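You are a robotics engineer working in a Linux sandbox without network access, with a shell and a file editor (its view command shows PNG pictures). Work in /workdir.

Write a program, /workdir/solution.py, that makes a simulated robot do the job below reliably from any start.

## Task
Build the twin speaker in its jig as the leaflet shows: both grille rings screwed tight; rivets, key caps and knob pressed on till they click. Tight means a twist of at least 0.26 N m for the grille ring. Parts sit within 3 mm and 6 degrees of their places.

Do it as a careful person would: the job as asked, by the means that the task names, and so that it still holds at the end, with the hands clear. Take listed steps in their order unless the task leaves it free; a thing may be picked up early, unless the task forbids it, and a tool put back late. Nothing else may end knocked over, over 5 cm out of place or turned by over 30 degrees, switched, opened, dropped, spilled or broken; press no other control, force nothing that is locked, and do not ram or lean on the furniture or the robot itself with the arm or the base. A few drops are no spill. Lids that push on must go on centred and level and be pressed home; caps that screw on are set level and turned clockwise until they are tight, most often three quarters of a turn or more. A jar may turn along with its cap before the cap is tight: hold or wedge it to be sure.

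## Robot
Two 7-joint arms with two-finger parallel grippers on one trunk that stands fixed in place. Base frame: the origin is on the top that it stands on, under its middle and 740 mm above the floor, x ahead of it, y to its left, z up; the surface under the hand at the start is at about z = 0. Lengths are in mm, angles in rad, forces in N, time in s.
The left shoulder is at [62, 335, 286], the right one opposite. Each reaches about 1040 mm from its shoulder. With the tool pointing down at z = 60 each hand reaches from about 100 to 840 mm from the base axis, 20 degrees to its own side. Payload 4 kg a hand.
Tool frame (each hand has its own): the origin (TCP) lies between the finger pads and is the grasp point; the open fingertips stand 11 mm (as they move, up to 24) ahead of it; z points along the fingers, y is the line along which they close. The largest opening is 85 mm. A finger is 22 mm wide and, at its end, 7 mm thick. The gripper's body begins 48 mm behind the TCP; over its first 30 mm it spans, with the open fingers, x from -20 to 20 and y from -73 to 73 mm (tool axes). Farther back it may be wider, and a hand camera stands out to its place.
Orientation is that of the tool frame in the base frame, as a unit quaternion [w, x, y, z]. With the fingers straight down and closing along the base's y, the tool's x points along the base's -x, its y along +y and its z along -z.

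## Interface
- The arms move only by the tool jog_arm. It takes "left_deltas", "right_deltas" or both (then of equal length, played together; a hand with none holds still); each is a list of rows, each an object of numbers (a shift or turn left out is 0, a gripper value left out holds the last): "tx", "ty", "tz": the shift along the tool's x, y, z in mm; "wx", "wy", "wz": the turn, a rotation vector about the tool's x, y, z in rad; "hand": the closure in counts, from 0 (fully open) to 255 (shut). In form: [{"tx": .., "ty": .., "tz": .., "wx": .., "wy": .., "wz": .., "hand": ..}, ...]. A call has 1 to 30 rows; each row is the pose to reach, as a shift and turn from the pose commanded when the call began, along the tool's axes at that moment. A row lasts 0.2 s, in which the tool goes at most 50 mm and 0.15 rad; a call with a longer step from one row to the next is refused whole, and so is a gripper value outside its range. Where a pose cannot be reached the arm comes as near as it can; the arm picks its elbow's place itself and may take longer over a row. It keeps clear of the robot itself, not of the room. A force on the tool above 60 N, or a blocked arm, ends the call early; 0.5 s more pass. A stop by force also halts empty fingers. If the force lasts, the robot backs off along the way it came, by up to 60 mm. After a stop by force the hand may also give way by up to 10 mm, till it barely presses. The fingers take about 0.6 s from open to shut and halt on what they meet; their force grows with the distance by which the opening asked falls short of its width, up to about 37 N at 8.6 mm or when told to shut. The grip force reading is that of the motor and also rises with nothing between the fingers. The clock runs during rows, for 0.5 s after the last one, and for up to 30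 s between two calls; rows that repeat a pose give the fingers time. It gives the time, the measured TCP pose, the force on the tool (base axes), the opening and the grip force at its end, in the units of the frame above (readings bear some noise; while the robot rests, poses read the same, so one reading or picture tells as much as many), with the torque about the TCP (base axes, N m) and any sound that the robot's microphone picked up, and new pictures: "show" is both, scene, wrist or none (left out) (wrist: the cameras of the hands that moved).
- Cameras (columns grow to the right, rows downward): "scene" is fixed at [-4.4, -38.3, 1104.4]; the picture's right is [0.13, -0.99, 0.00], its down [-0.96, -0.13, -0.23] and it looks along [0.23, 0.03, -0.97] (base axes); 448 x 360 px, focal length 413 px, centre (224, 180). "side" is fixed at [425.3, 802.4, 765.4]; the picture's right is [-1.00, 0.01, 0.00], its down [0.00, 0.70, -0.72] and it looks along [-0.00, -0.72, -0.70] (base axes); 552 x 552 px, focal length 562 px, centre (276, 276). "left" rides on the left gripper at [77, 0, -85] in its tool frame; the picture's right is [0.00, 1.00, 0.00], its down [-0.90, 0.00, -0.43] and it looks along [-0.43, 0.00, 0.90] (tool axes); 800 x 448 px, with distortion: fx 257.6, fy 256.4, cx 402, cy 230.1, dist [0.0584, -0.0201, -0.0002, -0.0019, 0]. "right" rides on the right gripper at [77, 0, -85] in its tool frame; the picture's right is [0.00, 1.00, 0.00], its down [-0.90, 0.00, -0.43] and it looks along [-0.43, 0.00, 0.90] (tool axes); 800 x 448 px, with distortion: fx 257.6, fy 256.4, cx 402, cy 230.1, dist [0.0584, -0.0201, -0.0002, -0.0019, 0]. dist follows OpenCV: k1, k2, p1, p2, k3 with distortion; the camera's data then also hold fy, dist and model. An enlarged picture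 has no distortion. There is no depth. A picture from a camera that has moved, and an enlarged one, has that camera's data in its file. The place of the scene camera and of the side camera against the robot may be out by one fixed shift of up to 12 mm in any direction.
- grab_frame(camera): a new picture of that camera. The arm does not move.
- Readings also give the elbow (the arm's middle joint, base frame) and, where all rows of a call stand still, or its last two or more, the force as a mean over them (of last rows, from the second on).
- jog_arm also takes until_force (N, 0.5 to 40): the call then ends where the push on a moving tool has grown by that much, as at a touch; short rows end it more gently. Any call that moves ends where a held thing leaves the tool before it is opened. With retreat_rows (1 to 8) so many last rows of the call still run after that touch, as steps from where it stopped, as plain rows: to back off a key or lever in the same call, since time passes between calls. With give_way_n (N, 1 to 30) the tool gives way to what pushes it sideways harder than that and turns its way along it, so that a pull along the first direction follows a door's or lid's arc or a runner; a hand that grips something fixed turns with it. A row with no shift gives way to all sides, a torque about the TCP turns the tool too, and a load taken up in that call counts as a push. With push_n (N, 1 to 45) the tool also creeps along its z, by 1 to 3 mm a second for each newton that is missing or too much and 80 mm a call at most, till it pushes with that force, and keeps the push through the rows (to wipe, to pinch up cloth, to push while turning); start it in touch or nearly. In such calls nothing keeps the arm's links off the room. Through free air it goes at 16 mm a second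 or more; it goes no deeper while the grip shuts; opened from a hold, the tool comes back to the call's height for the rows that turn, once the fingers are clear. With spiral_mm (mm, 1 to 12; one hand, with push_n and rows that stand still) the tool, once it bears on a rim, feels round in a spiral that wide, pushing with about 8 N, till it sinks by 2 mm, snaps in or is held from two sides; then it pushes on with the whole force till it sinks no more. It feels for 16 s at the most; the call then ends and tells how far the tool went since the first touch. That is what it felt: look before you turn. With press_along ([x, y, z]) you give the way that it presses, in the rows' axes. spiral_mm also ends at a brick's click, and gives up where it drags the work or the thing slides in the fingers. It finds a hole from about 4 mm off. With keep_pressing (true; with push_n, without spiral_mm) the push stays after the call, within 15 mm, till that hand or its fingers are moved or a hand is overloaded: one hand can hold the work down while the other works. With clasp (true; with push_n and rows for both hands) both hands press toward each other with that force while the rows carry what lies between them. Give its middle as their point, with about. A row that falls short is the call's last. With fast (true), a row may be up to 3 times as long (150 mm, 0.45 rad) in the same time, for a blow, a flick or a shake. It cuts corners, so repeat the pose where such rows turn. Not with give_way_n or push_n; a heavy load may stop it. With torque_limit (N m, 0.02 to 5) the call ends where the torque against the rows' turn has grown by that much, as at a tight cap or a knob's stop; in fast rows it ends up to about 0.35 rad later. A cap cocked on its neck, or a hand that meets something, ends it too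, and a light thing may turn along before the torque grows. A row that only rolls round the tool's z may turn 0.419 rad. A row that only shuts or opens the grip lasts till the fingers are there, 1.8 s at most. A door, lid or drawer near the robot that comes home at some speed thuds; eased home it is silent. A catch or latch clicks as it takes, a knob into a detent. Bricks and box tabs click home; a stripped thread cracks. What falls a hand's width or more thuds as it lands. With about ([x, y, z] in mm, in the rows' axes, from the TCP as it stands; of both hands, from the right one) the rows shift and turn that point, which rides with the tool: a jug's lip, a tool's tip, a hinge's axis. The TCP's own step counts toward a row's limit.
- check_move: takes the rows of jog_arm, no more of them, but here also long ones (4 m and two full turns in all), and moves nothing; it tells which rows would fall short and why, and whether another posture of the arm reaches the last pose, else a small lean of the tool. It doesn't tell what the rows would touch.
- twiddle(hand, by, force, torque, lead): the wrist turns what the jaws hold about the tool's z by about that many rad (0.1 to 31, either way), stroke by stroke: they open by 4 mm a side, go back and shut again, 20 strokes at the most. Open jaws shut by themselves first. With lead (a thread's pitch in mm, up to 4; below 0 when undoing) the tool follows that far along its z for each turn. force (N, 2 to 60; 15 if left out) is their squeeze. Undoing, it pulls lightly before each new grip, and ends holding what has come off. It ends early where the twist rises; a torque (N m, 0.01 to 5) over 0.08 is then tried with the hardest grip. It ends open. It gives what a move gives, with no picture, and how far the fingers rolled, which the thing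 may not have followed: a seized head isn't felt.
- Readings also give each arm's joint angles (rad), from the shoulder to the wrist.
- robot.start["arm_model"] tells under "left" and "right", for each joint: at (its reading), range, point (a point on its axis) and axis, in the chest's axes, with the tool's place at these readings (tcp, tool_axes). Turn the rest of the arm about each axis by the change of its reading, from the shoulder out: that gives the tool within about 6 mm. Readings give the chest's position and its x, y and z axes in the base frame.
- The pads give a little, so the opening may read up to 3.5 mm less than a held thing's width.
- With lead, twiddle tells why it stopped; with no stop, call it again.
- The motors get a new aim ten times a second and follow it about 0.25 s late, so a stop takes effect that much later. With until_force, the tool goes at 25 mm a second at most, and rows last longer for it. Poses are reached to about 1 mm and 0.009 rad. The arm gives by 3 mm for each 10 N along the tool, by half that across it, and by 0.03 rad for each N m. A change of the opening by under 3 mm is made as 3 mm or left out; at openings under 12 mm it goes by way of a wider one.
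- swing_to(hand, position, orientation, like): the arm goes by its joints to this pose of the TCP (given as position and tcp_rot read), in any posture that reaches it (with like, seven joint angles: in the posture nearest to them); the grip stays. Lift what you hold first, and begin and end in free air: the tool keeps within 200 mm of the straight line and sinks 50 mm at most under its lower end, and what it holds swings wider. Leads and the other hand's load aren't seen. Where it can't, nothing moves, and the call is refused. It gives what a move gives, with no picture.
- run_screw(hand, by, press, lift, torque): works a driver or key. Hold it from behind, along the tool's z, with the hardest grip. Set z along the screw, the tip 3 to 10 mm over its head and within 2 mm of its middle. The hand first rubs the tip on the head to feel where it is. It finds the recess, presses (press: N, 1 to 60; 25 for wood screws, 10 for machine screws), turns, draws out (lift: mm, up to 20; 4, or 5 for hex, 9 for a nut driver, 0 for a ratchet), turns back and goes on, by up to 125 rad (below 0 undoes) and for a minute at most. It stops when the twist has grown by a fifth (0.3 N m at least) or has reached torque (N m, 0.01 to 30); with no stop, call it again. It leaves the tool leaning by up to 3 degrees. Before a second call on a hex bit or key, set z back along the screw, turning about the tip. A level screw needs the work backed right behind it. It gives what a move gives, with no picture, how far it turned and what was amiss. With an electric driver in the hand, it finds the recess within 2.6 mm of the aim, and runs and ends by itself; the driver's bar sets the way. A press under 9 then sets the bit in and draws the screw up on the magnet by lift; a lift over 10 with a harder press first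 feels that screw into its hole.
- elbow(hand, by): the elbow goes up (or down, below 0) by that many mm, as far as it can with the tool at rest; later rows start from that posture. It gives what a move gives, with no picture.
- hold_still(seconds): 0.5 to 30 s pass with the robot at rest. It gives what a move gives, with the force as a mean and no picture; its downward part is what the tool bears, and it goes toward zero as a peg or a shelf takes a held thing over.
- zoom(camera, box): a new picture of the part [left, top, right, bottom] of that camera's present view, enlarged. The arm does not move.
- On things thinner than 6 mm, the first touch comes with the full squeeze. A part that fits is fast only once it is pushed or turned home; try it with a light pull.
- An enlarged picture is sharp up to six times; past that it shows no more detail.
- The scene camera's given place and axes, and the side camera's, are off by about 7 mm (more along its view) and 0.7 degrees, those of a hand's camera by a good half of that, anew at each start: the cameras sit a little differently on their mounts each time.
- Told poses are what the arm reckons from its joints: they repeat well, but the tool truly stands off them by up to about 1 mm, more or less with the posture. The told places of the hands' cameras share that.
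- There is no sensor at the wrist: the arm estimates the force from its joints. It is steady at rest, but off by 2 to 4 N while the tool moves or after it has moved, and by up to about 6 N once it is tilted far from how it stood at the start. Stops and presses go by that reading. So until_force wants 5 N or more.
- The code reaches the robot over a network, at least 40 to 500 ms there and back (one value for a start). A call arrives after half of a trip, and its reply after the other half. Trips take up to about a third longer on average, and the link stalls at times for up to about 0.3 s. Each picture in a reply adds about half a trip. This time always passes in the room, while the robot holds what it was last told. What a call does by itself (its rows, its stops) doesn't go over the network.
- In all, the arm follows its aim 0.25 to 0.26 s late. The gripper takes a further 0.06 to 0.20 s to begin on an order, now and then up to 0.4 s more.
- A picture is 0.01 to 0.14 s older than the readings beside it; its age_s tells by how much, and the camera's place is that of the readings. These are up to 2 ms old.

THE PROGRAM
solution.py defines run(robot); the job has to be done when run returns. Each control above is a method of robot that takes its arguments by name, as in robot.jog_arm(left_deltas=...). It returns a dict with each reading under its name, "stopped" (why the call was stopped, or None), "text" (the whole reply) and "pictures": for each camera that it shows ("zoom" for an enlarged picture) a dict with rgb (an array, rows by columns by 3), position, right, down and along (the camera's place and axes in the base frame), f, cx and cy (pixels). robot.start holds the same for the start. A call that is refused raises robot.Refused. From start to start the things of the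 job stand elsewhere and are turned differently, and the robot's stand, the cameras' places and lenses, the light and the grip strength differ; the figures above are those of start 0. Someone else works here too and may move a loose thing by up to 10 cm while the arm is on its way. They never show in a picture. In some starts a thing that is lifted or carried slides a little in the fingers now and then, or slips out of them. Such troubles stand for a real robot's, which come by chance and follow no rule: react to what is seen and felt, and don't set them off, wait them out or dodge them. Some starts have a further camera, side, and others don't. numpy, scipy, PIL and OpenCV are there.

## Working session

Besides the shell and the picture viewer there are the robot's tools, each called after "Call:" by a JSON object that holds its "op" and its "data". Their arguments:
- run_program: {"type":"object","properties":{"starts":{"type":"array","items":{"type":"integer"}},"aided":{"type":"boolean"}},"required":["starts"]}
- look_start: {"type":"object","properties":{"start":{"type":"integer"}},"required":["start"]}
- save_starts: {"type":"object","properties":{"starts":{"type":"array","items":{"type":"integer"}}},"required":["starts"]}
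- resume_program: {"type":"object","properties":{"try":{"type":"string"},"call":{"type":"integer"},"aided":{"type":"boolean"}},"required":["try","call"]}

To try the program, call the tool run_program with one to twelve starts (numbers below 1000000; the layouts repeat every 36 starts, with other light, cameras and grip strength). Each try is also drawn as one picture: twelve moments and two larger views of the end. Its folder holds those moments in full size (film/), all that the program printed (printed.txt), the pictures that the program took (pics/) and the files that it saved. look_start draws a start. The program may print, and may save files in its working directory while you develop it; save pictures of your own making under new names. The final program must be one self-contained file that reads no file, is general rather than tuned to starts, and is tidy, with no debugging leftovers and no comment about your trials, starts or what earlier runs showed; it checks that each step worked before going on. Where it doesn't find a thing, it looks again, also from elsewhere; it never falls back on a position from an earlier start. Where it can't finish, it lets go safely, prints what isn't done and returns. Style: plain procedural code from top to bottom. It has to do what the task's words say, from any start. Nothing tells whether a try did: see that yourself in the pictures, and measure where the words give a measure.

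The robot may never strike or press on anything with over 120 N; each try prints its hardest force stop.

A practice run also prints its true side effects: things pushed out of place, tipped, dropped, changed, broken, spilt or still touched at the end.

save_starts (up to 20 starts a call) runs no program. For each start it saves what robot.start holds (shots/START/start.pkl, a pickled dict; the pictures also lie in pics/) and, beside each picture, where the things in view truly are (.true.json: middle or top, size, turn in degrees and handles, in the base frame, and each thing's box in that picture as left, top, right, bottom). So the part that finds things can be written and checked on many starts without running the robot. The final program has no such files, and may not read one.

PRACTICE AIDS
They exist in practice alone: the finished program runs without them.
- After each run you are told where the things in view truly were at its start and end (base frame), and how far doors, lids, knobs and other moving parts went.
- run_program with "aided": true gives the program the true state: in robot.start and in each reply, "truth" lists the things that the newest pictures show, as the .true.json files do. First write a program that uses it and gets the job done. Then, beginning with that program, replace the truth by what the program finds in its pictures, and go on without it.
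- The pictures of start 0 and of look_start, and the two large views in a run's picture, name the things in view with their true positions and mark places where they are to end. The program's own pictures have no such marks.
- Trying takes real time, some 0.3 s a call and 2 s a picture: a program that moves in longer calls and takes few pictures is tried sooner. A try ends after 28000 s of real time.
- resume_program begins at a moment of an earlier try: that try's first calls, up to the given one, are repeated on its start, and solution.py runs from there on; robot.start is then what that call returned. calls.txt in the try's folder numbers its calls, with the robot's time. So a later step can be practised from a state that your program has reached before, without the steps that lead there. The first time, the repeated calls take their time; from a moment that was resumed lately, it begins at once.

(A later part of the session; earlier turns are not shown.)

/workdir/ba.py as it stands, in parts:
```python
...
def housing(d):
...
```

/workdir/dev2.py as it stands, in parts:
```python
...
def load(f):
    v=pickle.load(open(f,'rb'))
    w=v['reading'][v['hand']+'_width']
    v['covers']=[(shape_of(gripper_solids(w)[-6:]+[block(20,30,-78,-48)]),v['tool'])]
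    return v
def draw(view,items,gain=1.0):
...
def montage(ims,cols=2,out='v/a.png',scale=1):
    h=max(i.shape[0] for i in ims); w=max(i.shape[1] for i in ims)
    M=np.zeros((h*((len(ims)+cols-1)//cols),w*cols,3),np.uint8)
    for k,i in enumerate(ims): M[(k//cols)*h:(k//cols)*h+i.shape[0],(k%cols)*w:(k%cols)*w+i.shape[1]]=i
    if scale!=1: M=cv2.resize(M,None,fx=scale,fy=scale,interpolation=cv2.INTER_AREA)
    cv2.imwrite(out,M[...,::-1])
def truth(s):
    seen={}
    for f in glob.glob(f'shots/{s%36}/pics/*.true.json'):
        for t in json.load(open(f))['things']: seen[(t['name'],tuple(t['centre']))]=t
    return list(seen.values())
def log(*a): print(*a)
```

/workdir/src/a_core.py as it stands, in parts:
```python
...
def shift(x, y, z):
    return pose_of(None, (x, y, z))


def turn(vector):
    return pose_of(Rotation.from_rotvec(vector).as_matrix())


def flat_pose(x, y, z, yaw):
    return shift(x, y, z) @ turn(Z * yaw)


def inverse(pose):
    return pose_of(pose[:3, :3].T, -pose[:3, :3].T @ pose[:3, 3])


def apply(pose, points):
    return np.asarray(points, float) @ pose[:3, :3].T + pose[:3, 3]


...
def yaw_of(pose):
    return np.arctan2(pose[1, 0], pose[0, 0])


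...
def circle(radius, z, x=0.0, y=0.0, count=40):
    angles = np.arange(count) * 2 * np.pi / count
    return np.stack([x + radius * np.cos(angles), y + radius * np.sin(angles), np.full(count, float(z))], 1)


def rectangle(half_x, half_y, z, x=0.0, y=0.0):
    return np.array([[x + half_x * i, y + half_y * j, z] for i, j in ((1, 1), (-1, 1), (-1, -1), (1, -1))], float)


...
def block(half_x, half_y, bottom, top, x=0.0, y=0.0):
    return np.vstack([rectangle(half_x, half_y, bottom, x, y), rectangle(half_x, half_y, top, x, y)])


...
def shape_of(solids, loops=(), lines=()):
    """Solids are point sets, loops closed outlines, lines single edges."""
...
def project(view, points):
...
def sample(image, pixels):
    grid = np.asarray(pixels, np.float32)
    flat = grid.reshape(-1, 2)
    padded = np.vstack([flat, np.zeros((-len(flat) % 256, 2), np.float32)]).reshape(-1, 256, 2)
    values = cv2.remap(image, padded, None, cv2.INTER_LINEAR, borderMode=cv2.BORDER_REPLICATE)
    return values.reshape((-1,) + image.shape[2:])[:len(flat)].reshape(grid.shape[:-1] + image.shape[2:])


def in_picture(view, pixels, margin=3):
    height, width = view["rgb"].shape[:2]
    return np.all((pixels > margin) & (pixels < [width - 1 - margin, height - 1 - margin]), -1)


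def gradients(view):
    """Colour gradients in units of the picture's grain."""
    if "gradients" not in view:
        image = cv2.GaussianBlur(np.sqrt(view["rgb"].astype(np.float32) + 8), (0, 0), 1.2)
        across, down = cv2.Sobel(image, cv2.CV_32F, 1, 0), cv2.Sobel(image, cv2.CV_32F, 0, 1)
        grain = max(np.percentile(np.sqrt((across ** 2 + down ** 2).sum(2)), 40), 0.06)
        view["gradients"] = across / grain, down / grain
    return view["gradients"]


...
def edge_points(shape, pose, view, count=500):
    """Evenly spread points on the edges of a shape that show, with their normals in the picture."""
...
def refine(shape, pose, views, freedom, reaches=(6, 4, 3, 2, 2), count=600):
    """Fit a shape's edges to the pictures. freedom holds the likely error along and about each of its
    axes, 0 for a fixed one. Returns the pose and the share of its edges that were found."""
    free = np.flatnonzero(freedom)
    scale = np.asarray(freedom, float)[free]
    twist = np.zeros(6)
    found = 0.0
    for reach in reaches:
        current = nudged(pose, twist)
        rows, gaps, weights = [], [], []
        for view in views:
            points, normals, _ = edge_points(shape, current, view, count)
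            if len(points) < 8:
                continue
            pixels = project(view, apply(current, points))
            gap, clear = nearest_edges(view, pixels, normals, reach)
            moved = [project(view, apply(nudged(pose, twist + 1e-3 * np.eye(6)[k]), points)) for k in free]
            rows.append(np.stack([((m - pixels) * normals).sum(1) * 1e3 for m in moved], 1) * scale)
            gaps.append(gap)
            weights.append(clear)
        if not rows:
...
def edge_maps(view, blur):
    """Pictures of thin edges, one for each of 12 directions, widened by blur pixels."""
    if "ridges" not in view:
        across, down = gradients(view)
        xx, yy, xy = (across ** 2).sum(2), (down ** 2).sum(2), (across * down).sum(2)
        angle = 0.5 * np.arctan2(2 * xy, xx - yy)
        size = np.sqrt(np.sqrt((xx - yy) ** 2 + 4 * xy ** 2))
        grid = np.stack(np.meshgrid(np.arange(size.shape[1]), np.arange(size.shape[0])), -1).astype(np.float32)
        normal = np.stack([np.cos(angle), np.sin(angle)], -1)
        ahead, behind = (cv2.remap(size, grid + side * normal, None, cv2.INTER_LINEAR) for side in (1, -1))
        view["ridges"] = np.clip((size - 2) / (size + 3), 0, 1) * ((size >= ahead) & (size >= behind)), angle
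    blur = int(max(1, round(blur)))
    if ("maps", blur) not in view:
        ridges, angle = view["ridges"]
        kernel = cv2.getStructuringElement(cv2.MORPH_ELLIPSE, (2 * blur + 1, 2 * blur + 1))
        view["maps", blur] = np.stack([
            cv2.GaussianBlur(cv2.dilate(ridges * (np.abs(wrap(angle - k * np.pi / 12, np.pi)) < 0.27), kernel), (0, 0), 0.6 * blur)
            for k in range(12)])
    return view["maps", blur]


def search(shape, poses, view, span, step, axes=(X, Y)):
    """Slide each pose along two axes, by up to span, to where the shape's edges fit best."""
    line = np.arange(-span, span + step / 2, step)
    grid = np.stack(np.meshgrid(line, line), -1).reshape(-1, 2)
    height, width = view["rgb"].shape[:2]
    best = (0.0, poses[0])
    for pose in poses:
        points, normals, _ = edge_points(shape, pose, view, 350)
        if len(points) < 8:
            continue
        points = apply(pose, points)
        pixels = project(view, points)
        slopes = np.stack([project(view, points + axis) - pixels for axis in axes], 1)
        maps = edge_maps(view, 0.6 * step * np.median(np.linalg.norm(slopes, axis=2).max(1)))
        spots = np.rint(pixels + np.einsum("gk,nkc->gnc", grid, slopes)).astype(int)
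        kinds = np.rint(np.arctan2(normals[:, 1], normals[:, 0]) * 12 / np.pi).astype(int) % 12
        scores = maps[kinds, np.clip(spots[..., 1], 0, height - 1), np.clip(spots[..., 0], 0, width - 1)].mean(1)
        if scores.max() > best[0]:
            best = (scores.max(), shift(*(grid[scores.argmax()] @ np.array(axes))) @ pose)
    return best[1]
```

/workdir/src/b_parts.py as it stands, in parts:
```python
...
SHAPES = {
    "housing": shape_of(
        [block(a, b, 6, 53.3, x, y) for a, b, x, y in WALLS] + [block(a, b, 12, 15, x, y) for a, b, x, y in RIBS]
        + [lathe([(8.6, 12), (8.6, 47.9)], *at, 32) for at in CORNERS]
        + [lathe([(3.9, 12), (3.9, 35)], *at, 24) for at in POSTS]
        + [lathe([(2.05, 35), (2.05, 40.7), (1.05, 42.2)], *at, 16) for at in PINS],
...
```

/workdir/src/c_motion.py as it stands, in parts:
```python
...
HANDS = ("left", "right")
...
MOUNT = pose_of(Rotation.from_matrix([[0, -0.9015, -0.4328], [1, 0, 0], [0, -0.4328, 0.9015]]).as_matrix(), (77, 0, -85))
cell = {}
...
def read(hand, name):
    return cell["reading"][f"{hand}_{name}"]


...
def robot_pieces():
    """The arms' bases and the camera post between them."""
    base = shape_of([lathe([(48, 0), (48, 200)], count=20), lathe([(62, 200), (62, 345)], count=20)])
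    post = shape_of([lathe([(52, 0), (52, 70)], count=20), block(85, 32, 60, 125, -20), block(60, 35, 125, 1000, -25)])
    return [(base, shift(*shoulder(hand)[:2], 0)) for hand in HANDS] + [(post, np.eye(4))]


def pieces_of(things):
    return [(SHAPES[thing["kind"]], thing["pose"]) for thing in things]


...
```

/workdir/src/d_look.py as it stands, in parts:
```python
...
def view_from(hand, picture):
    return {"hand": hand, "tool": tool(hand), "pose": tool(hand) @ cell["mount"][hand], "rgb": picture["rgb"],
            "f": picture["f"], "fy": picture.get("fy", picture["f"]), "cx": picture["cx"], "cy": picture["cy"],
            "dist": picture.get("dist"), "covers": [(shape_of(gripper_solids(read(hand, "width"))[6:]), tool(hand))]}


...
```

```bash
cd /workdir && cat >> dev2.py <<'EOF'
def survey_views(s,run='012'):
    m,H=pickle.load(open(f'cal{s}.pkl','rb'))
    vs=[load(f) for f in sorted(glob.glob(f'runs/{run}_start{s}/s_*.pkl'))]
    for v in vs: v['pose']=v['tool']@m[v['hand']]
    return vs,H
YAWFIX={'battery pack':90,'felt pad':90,'amplifier board':90,'front panel':-90}
def truepose(t): return flat_pose(t['centre'][0],t['centre'][1],0,np.radians(t['yaw']+YAWFIX.get(t['name'],0)))
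EOF
cat > t8.py <<'EOF'
from dev2 import *
import collections
S=collections.defaultdict(list)
P={'felt pad':rectangle(12,12,16),'battery pack':rectangle(22,8,19),'amplifier board':circle(32.5,1.6,count=4),'front panel':np.vstack([rectangle(37,20,4),rectangle(36,60,4)]),
'speaker driver':circle(14,32,count=8),'grille ring':circle(26.5,19,count=8),'push rivet':circle(3.5,9,count=6),'red key cap':circle(2,11.7,count=4),'white key cap':circle(2,11.7,count=4),'yellow key cap':circle(2,11.7,count=4)}
for s in (0,4,6,17,18,22,31,34):
    vs,H=survey_views(s)
    g=apply(H,np.stack(np.meshgrid(np.arange(-100,235,10.),np.arange(-480,480,10.),[0.]),-1).reshape(-1,3))
    for h in HANDS:
        mine=[v for v in vs if v['hand']==h]
        mat=np.median(np.vstack([sample(v['rgb'],project(v,g)[in_picture(v,project(v,g))]) for v in mine]),0); print(s,h,mat,end=' | ')
        for v in mine:
            im=cv2.GaussianBlur(v['rgb'].astype(np.float32),(0,0),1)/mat.astype(np.float32)*np.float32([70,90,115])
            def add(n,pts):
                uv=project(v,pts)
                if in_picture(v,uv).all(): S[n].append(np.median(sample(im,uv),0))
            for t in truth(s):
                if t['name'] in P: add(t['name'],apply(truepose(t),P[t['name']]))
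            for x in(-80,100,200):
                for y in(-450,-300,300,450): add('mat',apply(H,circle(30,0,x,y,9)))
            for x,y in[(-170,y) for y in range(-600,601,100)]+[(x,y) for x in(0,150,300) for y in(-600,-540,540,600)]: add('wood',apply(H,circle(12,0,x,y,9)))
            add('rack',apply(H,rectangle(10,40,15.5,139,-85))); add('teal',apply(H,rectangle(15,70,12))); add('jig',apply(H,rectangle(60,110,7)))
    print()
for n,l in S.items():
    c=np.log(np.array(l)+4); f=np.stack([c[:,0]-c[:,1],c[:,2]-c[:,1],c.mean(1)],1)
    print(f'{n:16s}',len(l),np.median(l,0).round(),'r/g',np.percentile(f[:,0],[3,15,50,85,97]),'b/g',np.percentile(f[:,1],[3,15,50,85,97]),'L',np.exp(np.percentile(f[:,2],[3,15,50,85,97])).round())
EOF
python3 t8.py
```

```text
0 left [ 67.  87. 103.] | 0 right [57. 71. 82.] | 
4 left [69. 85. 98.] | 4 right [62. 79. 95.] | 
6 left [ 74.  90. 103.] | 6 right [ 66.5  85.  102. ] | 
17 left [ 88. 107. 126.] | 17 right [ 68.  89. 109.] | 
18 left [ 68.  85. 105.] | 18 right [57. 73. 90.] | 
22 left [ 81. 106. 134.] | 22 right [ 63.  84. 108.] | 
31 left [ 78. 101. 126.] | 31 right [62. 80. 98.] | 
34 left [ 71.  87. 100.] | 34 right [44. 57. 69.] | 
battery pack     27 [ 65. 113. 201.] r/g [-0.77 -0.66 -0.48 -0.42 -0.39] b/g [0.52 0.54 0.56 0.65 0.67] L [ 98. 100. 119. 131. 138.]
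felt pad         41 [157. 166. 173.] r/g [-0.07 -0.06 -0.06 -0.05 -0.05] b/g [0.03 0.04 0.04 0.05 0.05] L [149. 157. 170. 180. 186.]
mat              237 [ 72.  91. 117.] r/g [-0.25 -0.24 -0.23 -0.2  -0.03] b/g [-0.03  0.23  0.24  0.25  0.26] L [ 75.  86.  95. 106. 121.]
wood             384 [96. 95. 80.] r/g [-0.08  0.01  0.02  0.03  0.04] b/g [-0.21 -0.19 -0.16 -0.15 -0.09] L [ 71.  80.  94. 110. 121.]
amplifier board  24 [52. 68. 65.] r/g [-0.55 -0.35 -0.26 -0.19 -0.15] b/g [-0.23 -0.12 -0.06  0.02  0.05] L [49. 53. 66. 73. 81.]
front panel      14 [181. 188. 178.] r/g [-0.04 -0.04 -0.03 -0.03 -0.02] b/g [-0.06 -0.05 -0.04 -0.04 -0.04] L [178. 182. 186. 198. 201.]
speaker driver   62 [35. 38. 43.] r/g [-0.09 -0.08 -0.07 -0.06 -0.06] b/g [0.07 0.09 0.1  0.11 0.12] L [34. 39. 43. 45. 49.]
white key cap    34 [193. 208. 225.] r/g [-0.08 -0.08 -0.07 -0.05 -0.05] b/g [0.06 0.07 0.08 0.09 0.1 ] L [186. 193. 213. 234. 246.]
push rivet       139 [34. 38. 43.] r/g [-0.14 -0.11 -0.09 -0.07 -0.06] b/g [0.08 0.09 0.11 0.13 0.15] L [29. 35. 42. 52. 60.]
red key cap      24 [169.  67.  70.] r/g [0.67 0.73 0.89 1.15 1.21] b/g [0.   0.01 0.05 0.07 0.07] L [ 70.  76.  96. 111. 127.]
rack             29 [172. 180. 180.] r/g [-0.05 -0.05 -0.04 -0.04 -0.03] b/g [-0.01  0.    0.01  0.01  0.02] L [159. 170. 181. 203. 210.]
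teal             38 [ 50.  88. 106.] r/g [-0.78 -0.67 -0.52 -0.49 -0.48] b/g [0.17 0.17 0.18 0.19 0.2 ] L [53. 69. 81. 90. 96.]
yellow key cap   36 [199. 174.  57.] r/g [0.09 0.1  0.11 0.12 0.13] b/g [-1.41 -1.33 -1.07 -0.71 -0.67] L [110. 114. 132. 161. 171.]
jig              21 [162. 175. 191.] r/g [-0.26 -0.2  -0.09 -0.06 -0.04] b/g [0.07 0.07 0.09 0.12 0.14] L [ 82. 131. 180. 238. 263.]
grille ring      54 [174.  97.  54.] r/g [0.48 0.51 0.55 0.59 0.61] b/g [-0.8  -0.72 -0.59 -0.42 -0.37] L [ 87.  92. 101. 109. 120.]
```

```bash
cd /workdir && cat > t9.py <<'EOF'
from dev2 import *
ims=[]
K={0:(290,-345)}
for s in (0,4,6,17,18,22,31,34):
    vs,H=survey_views(s)
    ims.append(vs[5]['rgb'][::-1,::-1]); ims.append(vs[4]['rgb'][::-1,::-1])
montage(ims[2:14],3,scale=.75)
EOF
python3 t9.py
```

```text
(no output)
```

View /workdir/v/a.png

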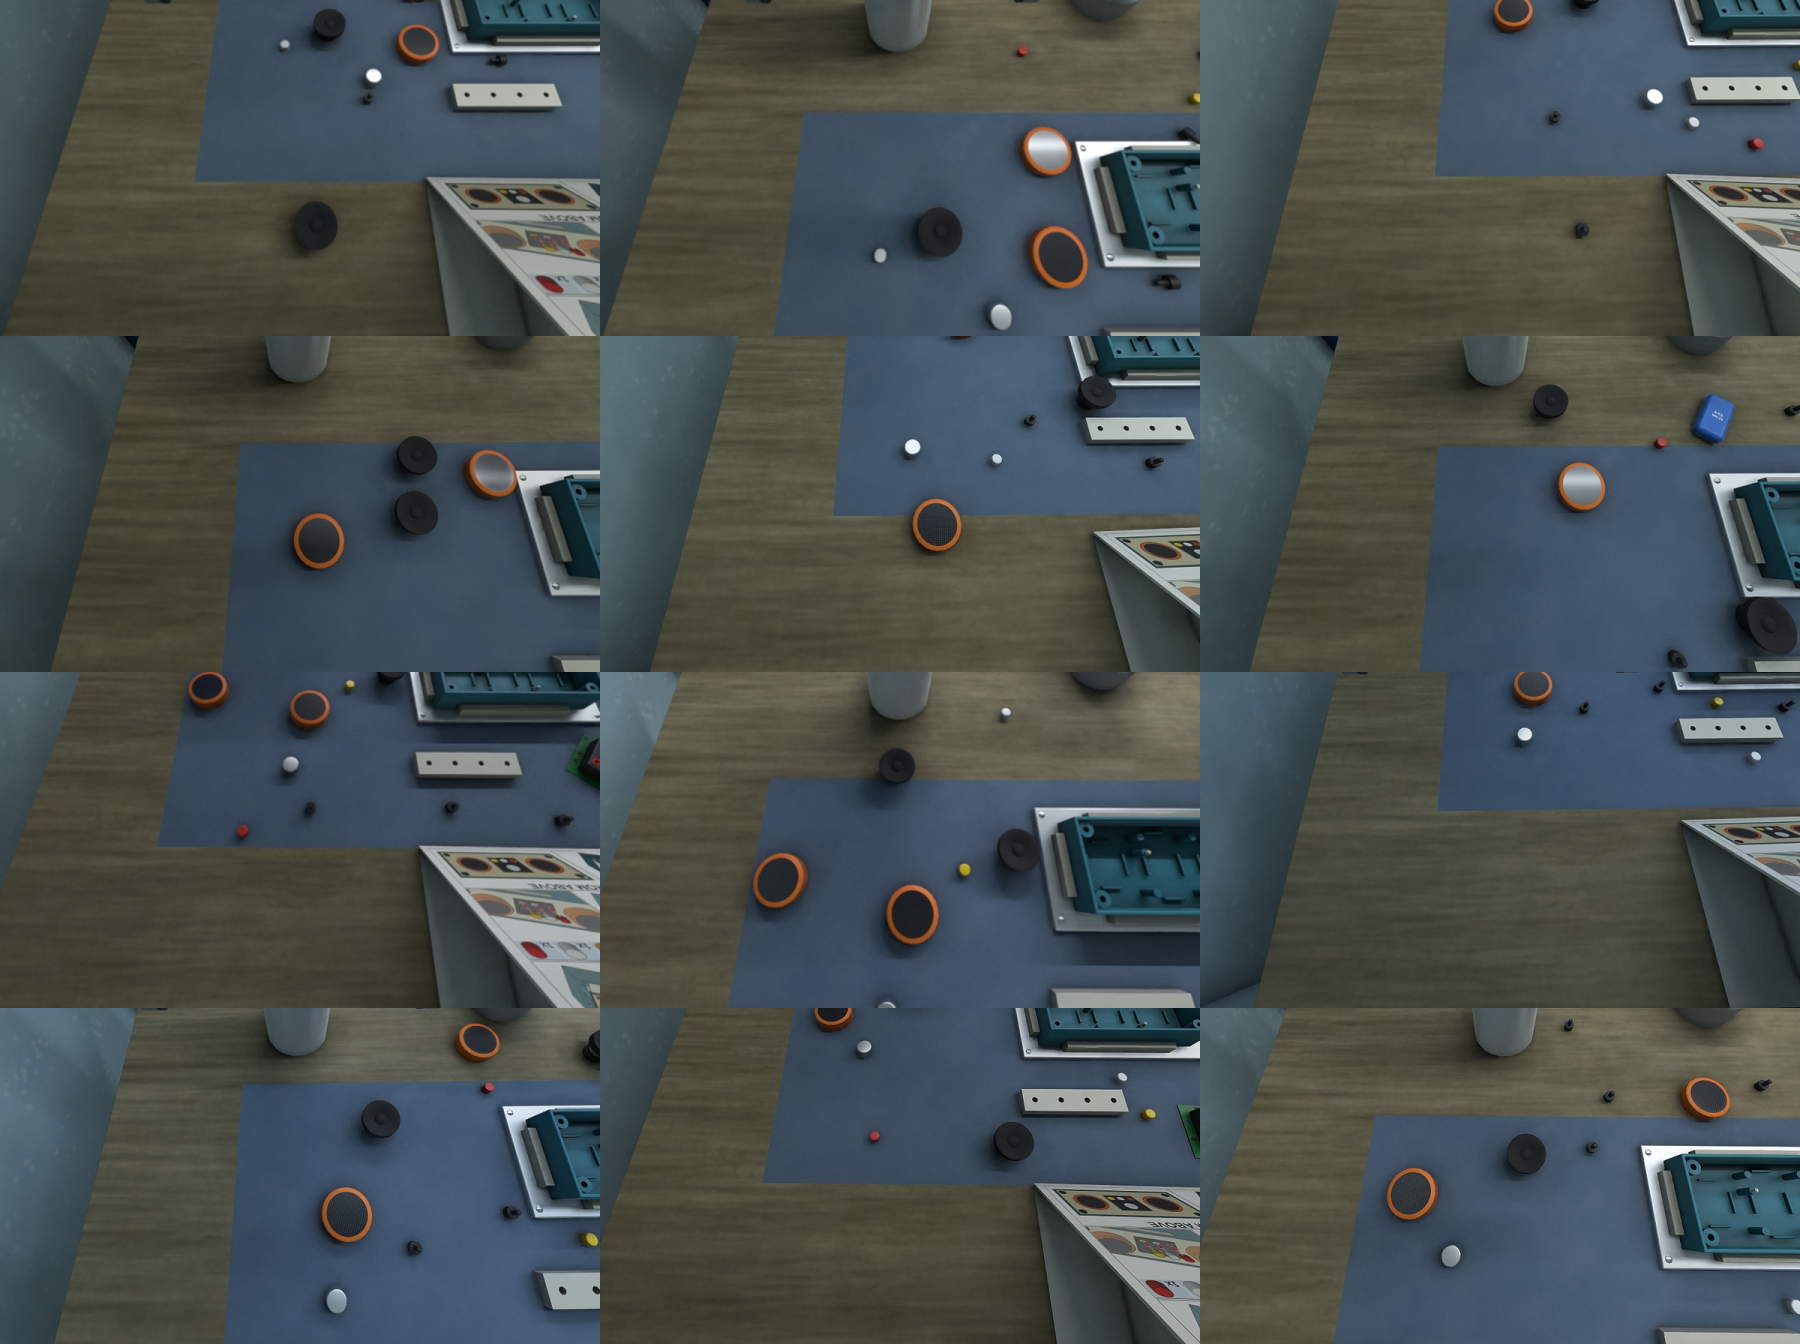

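```bash
cd /workdir && cat >> src/b_parts.py <<'EOF'

# For each kind, in the order of looking for it: its colour, the half sizes and the height of the patch
# that it shows from above, and the turn after which it looks the same (0 for a round one).
LOOKS = {
    "housing": ("teal", 50, 115, 50, np.pi), "front panel": ("light", 45, 110, 4, np.pi), "rack": ("light", 16, 70, 14, np.pi),
    "amplifier board": ("green", 37, 37, 2, 2 * np.pi), "grille ring": ("orange", 29, 29, 16, 0),
    "battery pack": ("blue", 34, 19, 12, np.pi), "speaker driver": ("dark", 24, 24, 28, 0),
    "felt pad": ("light", 23, 20, 12, np.pi), "red key cap": ("red", 6.7, 6.7, 8, 0), "yellow key cap": ("yellow", 6.7, 6.7, 8, 0),
    "knob": ("grey", 11, 11, 16, 0), "white key cap": ("light", 6.7, 6.7, 11, 0), "push rivet": ("dark", 7, 7, 7, 0),
}
EOF
cat > src/e_find.py <<'EOF'


# ---------------------------------------------------------------- finding things

def white_balance(views):
    """Gains that give the blue mat its usual colour."""
    pixels = np.vstack([cv2.blur(view["rgb"].astype(np.float32), (5, 5))[::4, ::4].reshape(-1, 3) for view in views])
    bluish = np.log((pixels[:, 2] + 4) / (pixels[:, 0] + 4))
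    split = (np.percentile(bluish, 10) + 3 * np.percentile(bluish, 88)) / 4
    return np.float32([70, 90, 115]) / np.median(pixels[bluish > split], 0)


def colour_mask(view, colour):
    if "colours" not in view:
        levels = np.log(cv2.GaussianBlur(view["rgb"].astype(np.float32), (0, 0), 1.0) * cell["gain"][view["hand"]] + 4)
        red, blue, light = levels[..., 0] - levels[..., 1], levels[..., 2] - levels[..., 1], np.exp(levels.mean(2))
        view["colours"] = {
            "teal": (red < -0.38) & (blue > 0.03) & (blue < 0.33), "green": (red < -0.2) & (blue < 0.0), "blue": blue > 0.4,
            "orange": (red > 0.3) & (blue < -0.25), "red": (red > 0.35) & (blue > -0.2), "yellow": (blue < -0.45) & (red < 0.3),
            "light": (light > 128) & (np.abs(red + 0.03) < 0.11) & (np.abs(blue - 0.03) < 0.12),
            "grey": (light > 100) & (np.abs(red + 0.06) < 0.1) & (np.abs(blue - 0.07) < 0.11),
            "dark": (light < 40) | (light < 64) & (red > -0.18) & (blue > -0.02) & (blue < 0.2)}
    return view["colours"][colour]


def silhouette(view, pieces, margin=0):
    """The pixels that these (shape, pose) pairs fill, widened by a margin in pixels."""
    mask = np.zeros(view["rgb"].shape[:2], np.uint8)
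    for shape, pose in pieces:
        points = apply(pose, shape["points"])
        pixels, ahead = project(view, points), apply(inverse(view["pose"]), points)[:, 2] > 15
        for index, _ in shape["bodies"]:
            if ahead[index].sum() > 2:
                cv2.fillConvexPoly(mask, cv2.convexHull(np.rint(pixels[index][ahead[index]]).astype(np.int32)), 1)
    return cv2.dilate(mask, np.ones((2 * margin + 1, 2 * margin + 1), np.uint8)) > 0


def patches(view, kind, known):
    """Places (x, y, yaw) where a patch of this kind's colour and size shows, apart from the known pieces."""
    colour, half_x, half_y, height, _ = LOOKS[kind]
    step = np.clip(min(half_x, half_y) / 6, 1.25, 4)
    mask = (colour_mask(view, colour) & ~silhouette(view, known + view["covers"], 2)).astype(np.uint8)
    (x0, y0), (x1, y1) = cell["table"]
    eye = view["pose"][:3, 3]
    low, high = np.maximum([x0, y0], eye[:2] - 1.3 * eye[2]), np.minimum([x1, y1], eye[:2] + 1.3 * eye[2])
    if np.any(high - low < 10 * step):
        return []
    grid = np.stack(np.meshgrid(np.arange(low[0], high[0], step), np.arange(low[1], high[1], step), [height]), -1)[:, :, 0]
    pixels = project(view, grid)
    plan = (sample(mask * 255, pixels) > 127) & in_picture(view, pixels, 0)
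    outlines = cv2.findContours(plan.astype(np.uint8), cv2.RETR_EXTERNAL, cv2.CHAIN_APPROX_SIMPLE)[0]
    if colour in ("teal", "green", "orange"):
        outlines = [cv2.convexHull(outline) for outline in outlines]
    filled = cv2.drawContours(np.zeros(plan.shape, np.uint8), outlines, -1, 1, -1)
    depth = cv2.distanceTransform(filled, cv2.DIST_L2, 5) * step
    least = min(half_x, half_y)
    count, labels = cv2.connectedComponents((depth > 0.6 * least).astype(np.uint8))
    places = []
    for label in range(1, count):
        core = labels == label
        if depth[core].max() < 1.45 * least + 2:
            (x, y), (along, across), angle = cv2.minAreaRect(grid[core][:, :2].astype(np.float32))
            if abs(max(along, across) - min(along, across) - 2 * abs(half_x - half_y)) < 0.7 * max(half_x, half_y) + 12:
                places.append((x, y, np.radians(angle) + np.pi / 2 * ((along > across) != (half_x > half_y))))
    return places


def resting_poses(kind, x, y, yaw):
    """The ways that a part may rest round a patch."""
    if LOOKS[kind][4]:
        quarters = {"amplifier board": 4, "felt pad": 2}.get(kind, 1)
        return [flat_pose(x, y, 0, yaw + k * np.pi / 2 + by) for k in range(quarters) for by in np.array([-4, 0, 4]) / LOOKS[kind][2]]
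    if kind != "push rivet":
        return [shift(x, y, 0)]
    return [shift(x, y, 0)] + [flat_pose(x, y, height, yaw) @ turn(Y * tilt) @ shift(0, 0, -7)
                               for yaw in np.arange(12) * np.pi / 6 for tilt, height in ((np.pi / 2, 7), (1.27, 8.7))]


def freedom_of(kind, pose, lift=0.0):
    """How far a resting part may be off along and about its axes."""
    if pose[2, 2] < 0.9:
        return [1.5, 3, 3, 0.2, 0.15, 0]
    return [3, 3, lift, 0, 0, 0.1 * bool(LOOKS[kind][4])]


def likeness(kind, pose, view, known):
    """From 0 to 1, how well the colours in and round a part's outline agree with it."""
    shape, free = SHAPES[kind], ~silhouette(view, known + view["covers"], 1)
    inside = silhouette(view, [(shape, pose)])
    band = silhouette(view, [(shape, pose)], 2 + int(0.12 * np.sqrt(inside.sum()))) & ~silhouette(view, [(shape, pose)], 1)
    mask = colour_mask(view, LOOKS[kind][0])
    if (inside & free).sum() < 25 or not (band & free).any():
        return 0.0
    expected = {"amplifier board": 0.2, "grille ring": 0.25, "knob": 0.45, "white key cap": 0.55, "felt pad": 0.7}.get(kind, 0.8)
    return min(mask[inside & free].mean() / expected, 1) * (1 - mask[band & free].mean())


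def fit_part(kind, starts, views, known, span):
    """The best fit of a part near any of the starting poses, and its score from 0 to 1."""
    shape = SHAPES[kind]
    for view in views:
        gradients(view)
    views = [dict(view, covers=view["covers"] + known) for view in views]
    first = views[0]
    step = max(np.linalg.norm(starts[0][:3, 3] - first["pose"][:3, 3]) / first["f"] * 1.5, span / 14)
    best = (0.0, starts[0])
    for _, pose in ranked(shape, starts, first, span, step)[:4]:
        pose, found = refine(shape, pose, views, freedom_of(kind, pose), (4, 3, 2, 2), 300)
        score = found * np.mean([likeness(kind, pose, view, known) for view in views]) * (1 if pose[2, 2] > 0.9 else 0.92)
        if score > best[0]:
            best = (score, pose)
    return best


def near_pieces(pieces, point, reach):
    return [(shape, pose) for shape, pose in pieces
            if np.linalg.norm(apply(pose, shape["points"])[:, :2] - point[:2], axis=1).min() < reach]


def find_kind(kind, views, known):
    """All that looks like this kind in the pictures, the likeliest first."""
    size = max(LOOKS[kind][1:3])
    sightings = [(np.array(place), view) for view in views for place in patches(view, kind, known)]
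    sightings.sort(key=lambda s: np.linalg.norm(s[0][:2] - s[1]["pose"][:2, 3]))
    things, tried = [], []
    for place, view in sightings:
        if sum(np.linalg.norm(place[:2] - spot) < size for spot in tried) > 1 or any(
                np.linalg.norm(place[:2] - t["pose"][:2, 3]) < size + 4 and t["score"] > 0.6 for t in things):
            continue
        tried.append(place[:2])
        seeing = [view] + [v for p, v in sightings if v is not view and np.linalg.norm(p[:2] - place[:2]) < size + 4][:1]
        score, pose = fit_part(kind, resting_poses(kind, *place), seeing, near_pieces(known, place, size + 120), 5 + size / 6)
        things.append({"kind": kind, "pose": pose, "score": score})
    things.sort(key=lambda t: -t["score"])
    return [t for k, t in enumerate(things)
            if all(np.linalg.norm(middle_of(t) - middle_of(u)) > 1.6 * min(LOOKS[kind][1:3]) for u in things[:k])]


def middle_of(thing):
    points = SHAPES[thing["kind"]]["points"]
    return apply(thing["pose"], (points.min(0) + points.max(0)) / 2)


def find_leaflet(views, housing):
    """The leaflet leans somewhere behind the housing: find where its white margin stands out best."""
    up, across = np.array([0.49, 0, 0.87]), np.linspace(-200, 200, 15)[:, None] * Y
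    sides = np.vstack([side * Y + np.linspace(15, 150, 8)[:, None] * up / 211 for side in (1, -1)])
    inside = np.vstack([across + 6 * up, sides * [211, 206, 211]])
    outside = np.vstack([across - 7 * X, sides * [211, 220, 211]])
    places = np.stack(np.meshgrid(np.arange(140, 340, 4), np.arange(-120, 121, 6), [0]), -1).reshape(-1, 1, 3) + housing[:3, 3]
    best = (-np.inf, None)
    for yaw in np.arange(-0.21, 0.22, 0.03):
        scores = 0
        for view in views:
            pixels = [project(view, places + apply(turn(Z * yaw), points)) for points in (inside, outside)]
            white = cv2.GaussianBlur(colour_mask(view, "light").astype(np.float32), (0, 0), 2)
            seen = in_picture(view, pixels[0]) & in_picture(view, pixels[1])
            scores = scores + ((sample(white, pixels[0]) - sample(white, pixels[1])) * seen).sum(1)
        if scores.max() > best[0]:
            best = (scores.max(), flat_pose(*places[scores.argmax(), 0], yaw))
    return {"kind": "leaflet", "pose": best[1], "score": best[0] / len(inside)}
EOF
python3 - <<'EOF'
s=open('/workdir/src/a_core.py').read()
i=s.index('def search(')
s=s[:i]+'''def ranked(shape, poses, view, span, step, axes=(X, Y)):
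    """Slide each pose along two axes, by up to span, to where the shape's edges fit best.
    Gives (score, pose) pairs, the best first."""
    line = np.arange(-span, span + step / 2, step)
    grid = np.stack(np.meshgrid(line, line), -1).reshape(-1, 2)
    height, width = view["rgb"].shape[:2]
    results = []
    for pose in poses:
        points, normals, _ = edge_points(shape, pose, view, 350)
        if len(points) < 8:
            results.append((0.0, pose))
            continue
        points = apply(pose, points)
        pixels = project(view, points)
        slopes = np.stack([project(view, points + axis) - pixels for axis in axes], 1)
        maps = edge_maps(view, 0.6 * step * np.median(np.linalg.norm(slopes, axis=2).max(1)))
        spots = np.rint(pixels + np.einsum("gk,nkc->gnc", grid, slopes)).astype(int)
        kinds = np.rint(np.arctan2(normals[:, 1], normals[:, 0]) * 12 / np.pi).astype(int) % 12
        scores = maps[kinds, np.clip(spots[..., 1], 0, height - 1), np.clip(spots[..., 0], 0, width - 1)].mean(1)
        results.append((scores.max(), shift(*(grid[scores.argmax()] @ np.array(axes))) @ pose))
    return sorted(results, key=lambda result: -result[0])


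def search(shape, poses, view, span, step, axes=(X, Y)):
    return ranked(shape, poses, view, span, step, axes)[0][1]
'''
# caches live in a dict that copies of a view share
s=s.replace('''    if "gradients" not in view:''','''    memo = view["memo"]
    if "gradients" not in memo:''').replace('''        view["gradients"] = across''','''        memo["gradients"] = across''').replace('return view["gradients"]','return memo["gradients"]')
s=s.replace('''    if "ridges" not in view:''','''    memo = view["memo"]
    if "ridges" not in memo:''').replace('view["ridges"]','memo["ridges"]').replace('if ("maps", blur) not in view:','if memo.get("blur") != blur:').replace('view["maps", blur] = np.stack','memo["blur"], memo["maps"] = blur, np.stack').replace('return view["maps", blur]','return memo["maps"]')
open('/workdir/src/a_core.py','w').write(s)
s=open('/workdir/src/e_find.py').read()
s=s.replace('if "colours" not in view:','if "colours" not in view["memo"]:').replace('view["colours"]','view["memo"]["colours"]').replace('''    for view in views:
        gradients(view)
''','')
open('/workdir/src/e_find.py','w').write(s)
s=open('/workdir/src/d_look.py').read()
s=s.replace('''"dist": picture.get("dist"), "covers"''','''"dist": picture.get("dist"), "memo": {}, "covers"''')
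open('/workdir/src/d_look.py','w').write(s)
s=open('/workdir/dev2.py').read()
s=s.replace("    w=v['reading']","    v['memo']={}\n    w=v['reading']")
open('/workdir/dev2.py','w').write(s)
EOF
cat >> dev2.py <<'EOF'
class FakeRobot: pass
def offline(s):
    r=FakeRobot(); r.start=pickle.load(open(f'shots/{s%36}/start.pkl','rb'))
    cell.clear()
    cell.update(robot=r, reading=r.start, mount=dict.fromkeys(HANDS, MOUNT), samples=dict.fromkeys(HANDS, 1), held=dict.fromkeys(HANDS), fixed=[], built=[], loose=[])
    cell['room']=robot_pieces()
COUNT={'felt pad':2,'grille ring':2,'speaker driver':2,'push rivet':4}
EOF
cat > t10.py <<'EOF'
from dev2 import *
ims=[]
for s in map(int,sys.argv[1:]):
    offline(s); vs,H=survey_views(s)
    cell['gain']={h:white_balance([v for v in vs if v['hand']==h]) for h in HANDS}
    cell['table']=np.array([[0,H[1,3]-660],[H[0,3]+460,H[1,3]+660]])
    known=list(cell['room']); t0=time.time(); T=truth(s); found=[]
    print('start',s,[np.float32([70,90,115])/g for g in cell['gain'].values()])
    for kind in LOOKS:
        t=time.time(); res=find_kind(kind,vs,known); n=COUNT.get(kind,1); txt=''
        for k,r in enumerate(res[:n+2]):
            e=min([np.linalg.norm(middle_of(r)[:2]-u['centre'][:2]) for u in T if u['name'].endswith(kind)]+[99])
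            txt+=f" {'|' if k==n else ''}{r['score']:.2f}({e:.0f}{'L' if r['pose'][2,2]<.9 else ''})"
        print(f'  {kind.split()[0]+kind[-3:]}{txt}',end='')
        known+=pieces_of(res[:n]); found+=res[:n]
        if kind=='housing':
            L=find_leaflet([v for v in vs if v['pose'][0,3]>500],H); print(' leaflet',L['pose'][:2,3]-H[:2,3],round(yaw_of(L['pose']),2),round(L['score'],2),round(time.time()-t,1),end='')
            known+=[(SHAPES['jig'],H),(shape_of([block(46,111,12,50)]),H)]+pieces_of([L]); found.append(L)
    print('\n  time',round(time.time()-t0,1))
    ims+=[draw(vs[k],pieces_of(found)+cell['room']+[(SHAPES['jig'],H)],1.3)[::-1,::-1] for k in (3,4,6)]
montage(ims[:9],3,scale=.8)
EOF
python3 t10.py 0 4 6 17 18 22 31 34
```

```text
start 0 [array([ 66.48,  86.16, 102.2 ], dtype=float32), array([55.76, 69.92, 80.68], dtype=float32)]
  housinging 0.36(99) leaflet [244.   0.] 0.0 2.55 1.2  frontnel 0.83(1)  rackack 0.76(99)  amplifierard 0.91(1)  grilleing 0.99(0) 0.96(0)  batteryack 0.98(1)  speakerver 0.91(0) 0.85(1)  feltpad 0.81(2) 0.78(1)  redcap 1.00(1)  yellowcap 0.87(0)  knobnob 0.92(99) |0.26(99)  whitecap 0.93(0)  pushvet 0.79(1) 0.76(0) 0.73(1) 0.70(0) |0.37(99L) 0.35(99L)
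  time 5.4
start 4 [array([68.96, 85.08, 97.96], dtype=float32), array([61.36, 78.16, 93.2 ], dtype=float32)]
  housinging 0.35(99) leaflet [248.   0.] 0.0 2.4 1.1  frontnel 0.81(1)  rackack 0.82(99)  amplifierard 0.47(8)  grilleing 0.95(2) 0.94(2)  batteryack 0.98(1)  speakerver 0.93(3) 0.90(2)  feltpad 0.93(1) 0.78(3)  redcap 0.93(2)  yellowcap 0.87(1)  knobnob 0.83(99) |0.47(99)  whitecap 0.94(2)  pushvet 0.77(1) 0.64(1L) 0.63(0L) 0.59(2) |0.26(99L) 0.24(99L)
  time 6.0
start 6 [array([ 73.08,  88.96, 102.68], dtype=float32), array([64.28, 82.4 , 98.  ], dtype=float32)]
  housinging 0.37(99) leaflet [260.   0.] -0.06 2.35 1.1  frontnel 0.82(1)  rackack 0.82(99)  amplifierard 0.92(2)  grilleing 1.00(1) 0.94(1)  batteryack 0.94(2)  speakerver 0.93(0) 0.88(0)  feltpad 0.81(4) 0.69(1)  redcap 0.89(0)  yellowcap 0.81(1)  knobnob 0.90(99) |0.40(99)  whitecap 0.92(1)  pushvet 0.81(0) 0.69(2) 0.65(0) 0.51(2L) |0.35(99L) 0.30(99L)
  time 5.1
start 17 [array([ 87.56, 106.04, 125.56], dtype=float32), array([ 66.56,  87.04, 106.4 ], dtype=float32)]
  housinging 0.38(99) leaflet [264.  30.] 0.03 2.33 1.2  frontnel 0.82(1)  rackack 0.83(99)  amplifierard 0.92(2)  grilleing 0.99(1) 0.94(0)  batteryack 0.98(0)  speakerver 0.89(1) 0.89(0)  feltpad 0.88(1) 0.87(2)  redcap 0.98(1)  yellowcap 0.95(1)  knobnob 0.88(99) |0.42(99)  whitecap 0.83(1)  pushvet 0.79(1) 0.71(1L) 0.70(0) 0.62(0) |0.33(99L) 0.18(99L)
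  time 5.2
start 18 [array([ 67.28,  84.16, 104.28], dtype=float32), array([56.76, 72.48, 89.96], dtype=float32)]
  housinging 0.31(99) leaflet [252.  42.] 0.0 2.37 1.2  frontnel 0.82(3)  rackack 0.81(99)  amplifierard 0.80(2)  grilleing 1.00(0) 0.99(1)  batteryack 0.89(1)  speakerver 0.84(1) 0.82(1)  feltpad 0.78(2) 0.73(1)  redcap 0.97(0)  yellowcap 0.94(1)  knobnob 0.90(99) |0.33(99)  whitecap 0.78(1)  pushvet 0.79(2) 0.76(0) 0.61(0) 0.54(1L) |0.43(99L) 0.31(99L)
  time 5.3
start 22 [array([ 80.04, 105.6 , 134.32], dtype=float32), array([ 62.16,  82.88, 106.76], dtype=float32)]
  housinging 0.39(99) leaflet [264.  30.] 0.0 2.17 1.1  frontnel 0.85(1)  rackack 0.90(99)  amplifierard 0.96(1)  grilleing 0.98(1) 0.98(1)  batteryack 0.84(1)  speakerver 0.94(1) 0.92(1)  feltpad 0.96(1) 0.82(1)  redcap 0.99(2)  yellowcap 0.93(1)  knobnob 0.84(99) |0.52(99)  whitecap 0.92(1)  pushvet 0.85(2) 0.84(2) 0.81(1) 0.74(0) |0.37(99L) 0.20(99L)
  time 5.6
start 31 [array([ 75.64,  98.4 , 123.64], dtype=float32), array([61.88, 79.12, 96.52], dtype=float32)]
  housinging 0.37(99) leaflet [252.  54.] -0.03 2.29 1.1  frontnel 0.88(1)  rackack 0.87(99)  amplifierard 0.95(0)  grilleing 0.97(1) 0.96(1)  batteryack 0.95(1)  speakerver 0.97(1) 0.93(1)  feltpad 0.80(1) 0.79(1)  redcap 0.97(1)  yellowcap 0.78(1)  knobnob 0.82(99) |0.30(99)  whitecap 0.84(0)  pushvet 0.81(0) 0.71(1) 0.66(0) 0.65(1) |0.34(99L)
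  time 4.7
start 34 [array([70.24, 86.  , 99.72], dtype=float32), array([43.08, 56.12, 66.96], dtype=float32)]
  housinging 0.38(99) leaflet [244.   0.] 0.0 2.27 1.1  frontnel 0.85(1)  rackack 0.82(99)  amplifierard 0.93(0)  grilleing 0.99(1) 0.95(1)  batteryack 1.00(1)  speakerver 0.91(2) 0.89(1)  feltpad 0.81(1) 0.80(4)  redcap 0.99(1)  yellowcap 0.91(2)  knobnob 0.87(99) |0.41(99)  whitecap 0.90(0)  pushvet 0.91(1) 0.70(1) 0.69(1) 0.68(2) |0.20(99L)
  time 4.6
```

```bash
cd /workdir && sed -i 's/\[block(a, b, 6, 53.3, x, y) for a, b, x, y in WALLS\] + \[block(a, b, 12, 15, x, y) for a, b, x, y in RIBS\]/[block(48, 113, 7, 11.9)] + [block(a, b, 6, 53.3, x, y) for a, b, x, y in WALLS]\n        + [block(a, b, 12, 15, x, y) for a, b, x, y in RIBS]/' src/b_parts.py && python3 t10.py 4 18 22
```

```text
start 4 [array([68.96, 85.08, 97.96], dtype=float32), array([61.36, 78.16, 93.2 ], dtype=float32)]
  housinging 0.78(99) leaflet [248.   0.] 0.0 2.4 0.8  frontnel 0.81(1)  rackack 0.82(99)  amplifierard 0.47(8)  grilleing 0.95(2) 0.94(2)  batteryack 0.98(1)  speakerver 0.93(3) 0.90(2)  feltpad 0.93(1) 0.78(3)  redcap 0.93(2)  yellowcap 0.87(1)  knobnob 0.83(99) |0.47(99)  whitecap 0.94(2)  pushvet 0.77(1) 0.64(1L) 0.63(0L) 0.59(2) |0.26(99L) 0.24(99L)
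  time 5.3
start 18 [array([ 67.28,  84.16, 104.28], dtype=float32), array([56.76, 72.48, 89.96], dtype=float32)]
  housinging 0.69(99) leaflet [252.  42.] 0.0 2.37 0.8  frontnel 0.82(3)  rackack 0.81(99)  amplifierard 0.80(2)  grilleing 1.00(0) 0.99(1)  batteryack 0.89(1)  speakerver 0.84(1) 0.82(1)  feltpad 0.78(2) 0.73(1)  redcap 0.97(0)  yellowcap 0.94(1)  knobnob 0.90(99) |0.33(99)  whitecap 0.78(1)  pushvet 0.79(2) 0.76(0) 0.61(0) 0.54(1L) |0.43(99L) 0.31(99L)
  time 4.7
start 22 [array([ 80.04, 105.6 , 134.32], dtype=float32), array([ 62.16,  82.88, 106.76], dtype=float32)]
  housinging 0.88(99) leaflet [264.  30.] 0.0 2.17 0.8  frontnel 0.85(1)  rackack 0.90(99)  amplifierard 0.96(1)  grilleing 0.98(1) 0.98(1)  batteryack 0.84(1)  speakerver 0.94(1) 0.92(1)  feltpad 0.96(1) 0.82(1)  redcap 0.99(2)  yellowcap 0.93(1)  knobnob 0.84(99) |0.52(99)  whitecap 0.92(1)  pushvet 0.85(2) 0.84(2) 0.81(1) 0.74(0) |0.37(99L) 0.20(99L)
  time 5.0
```

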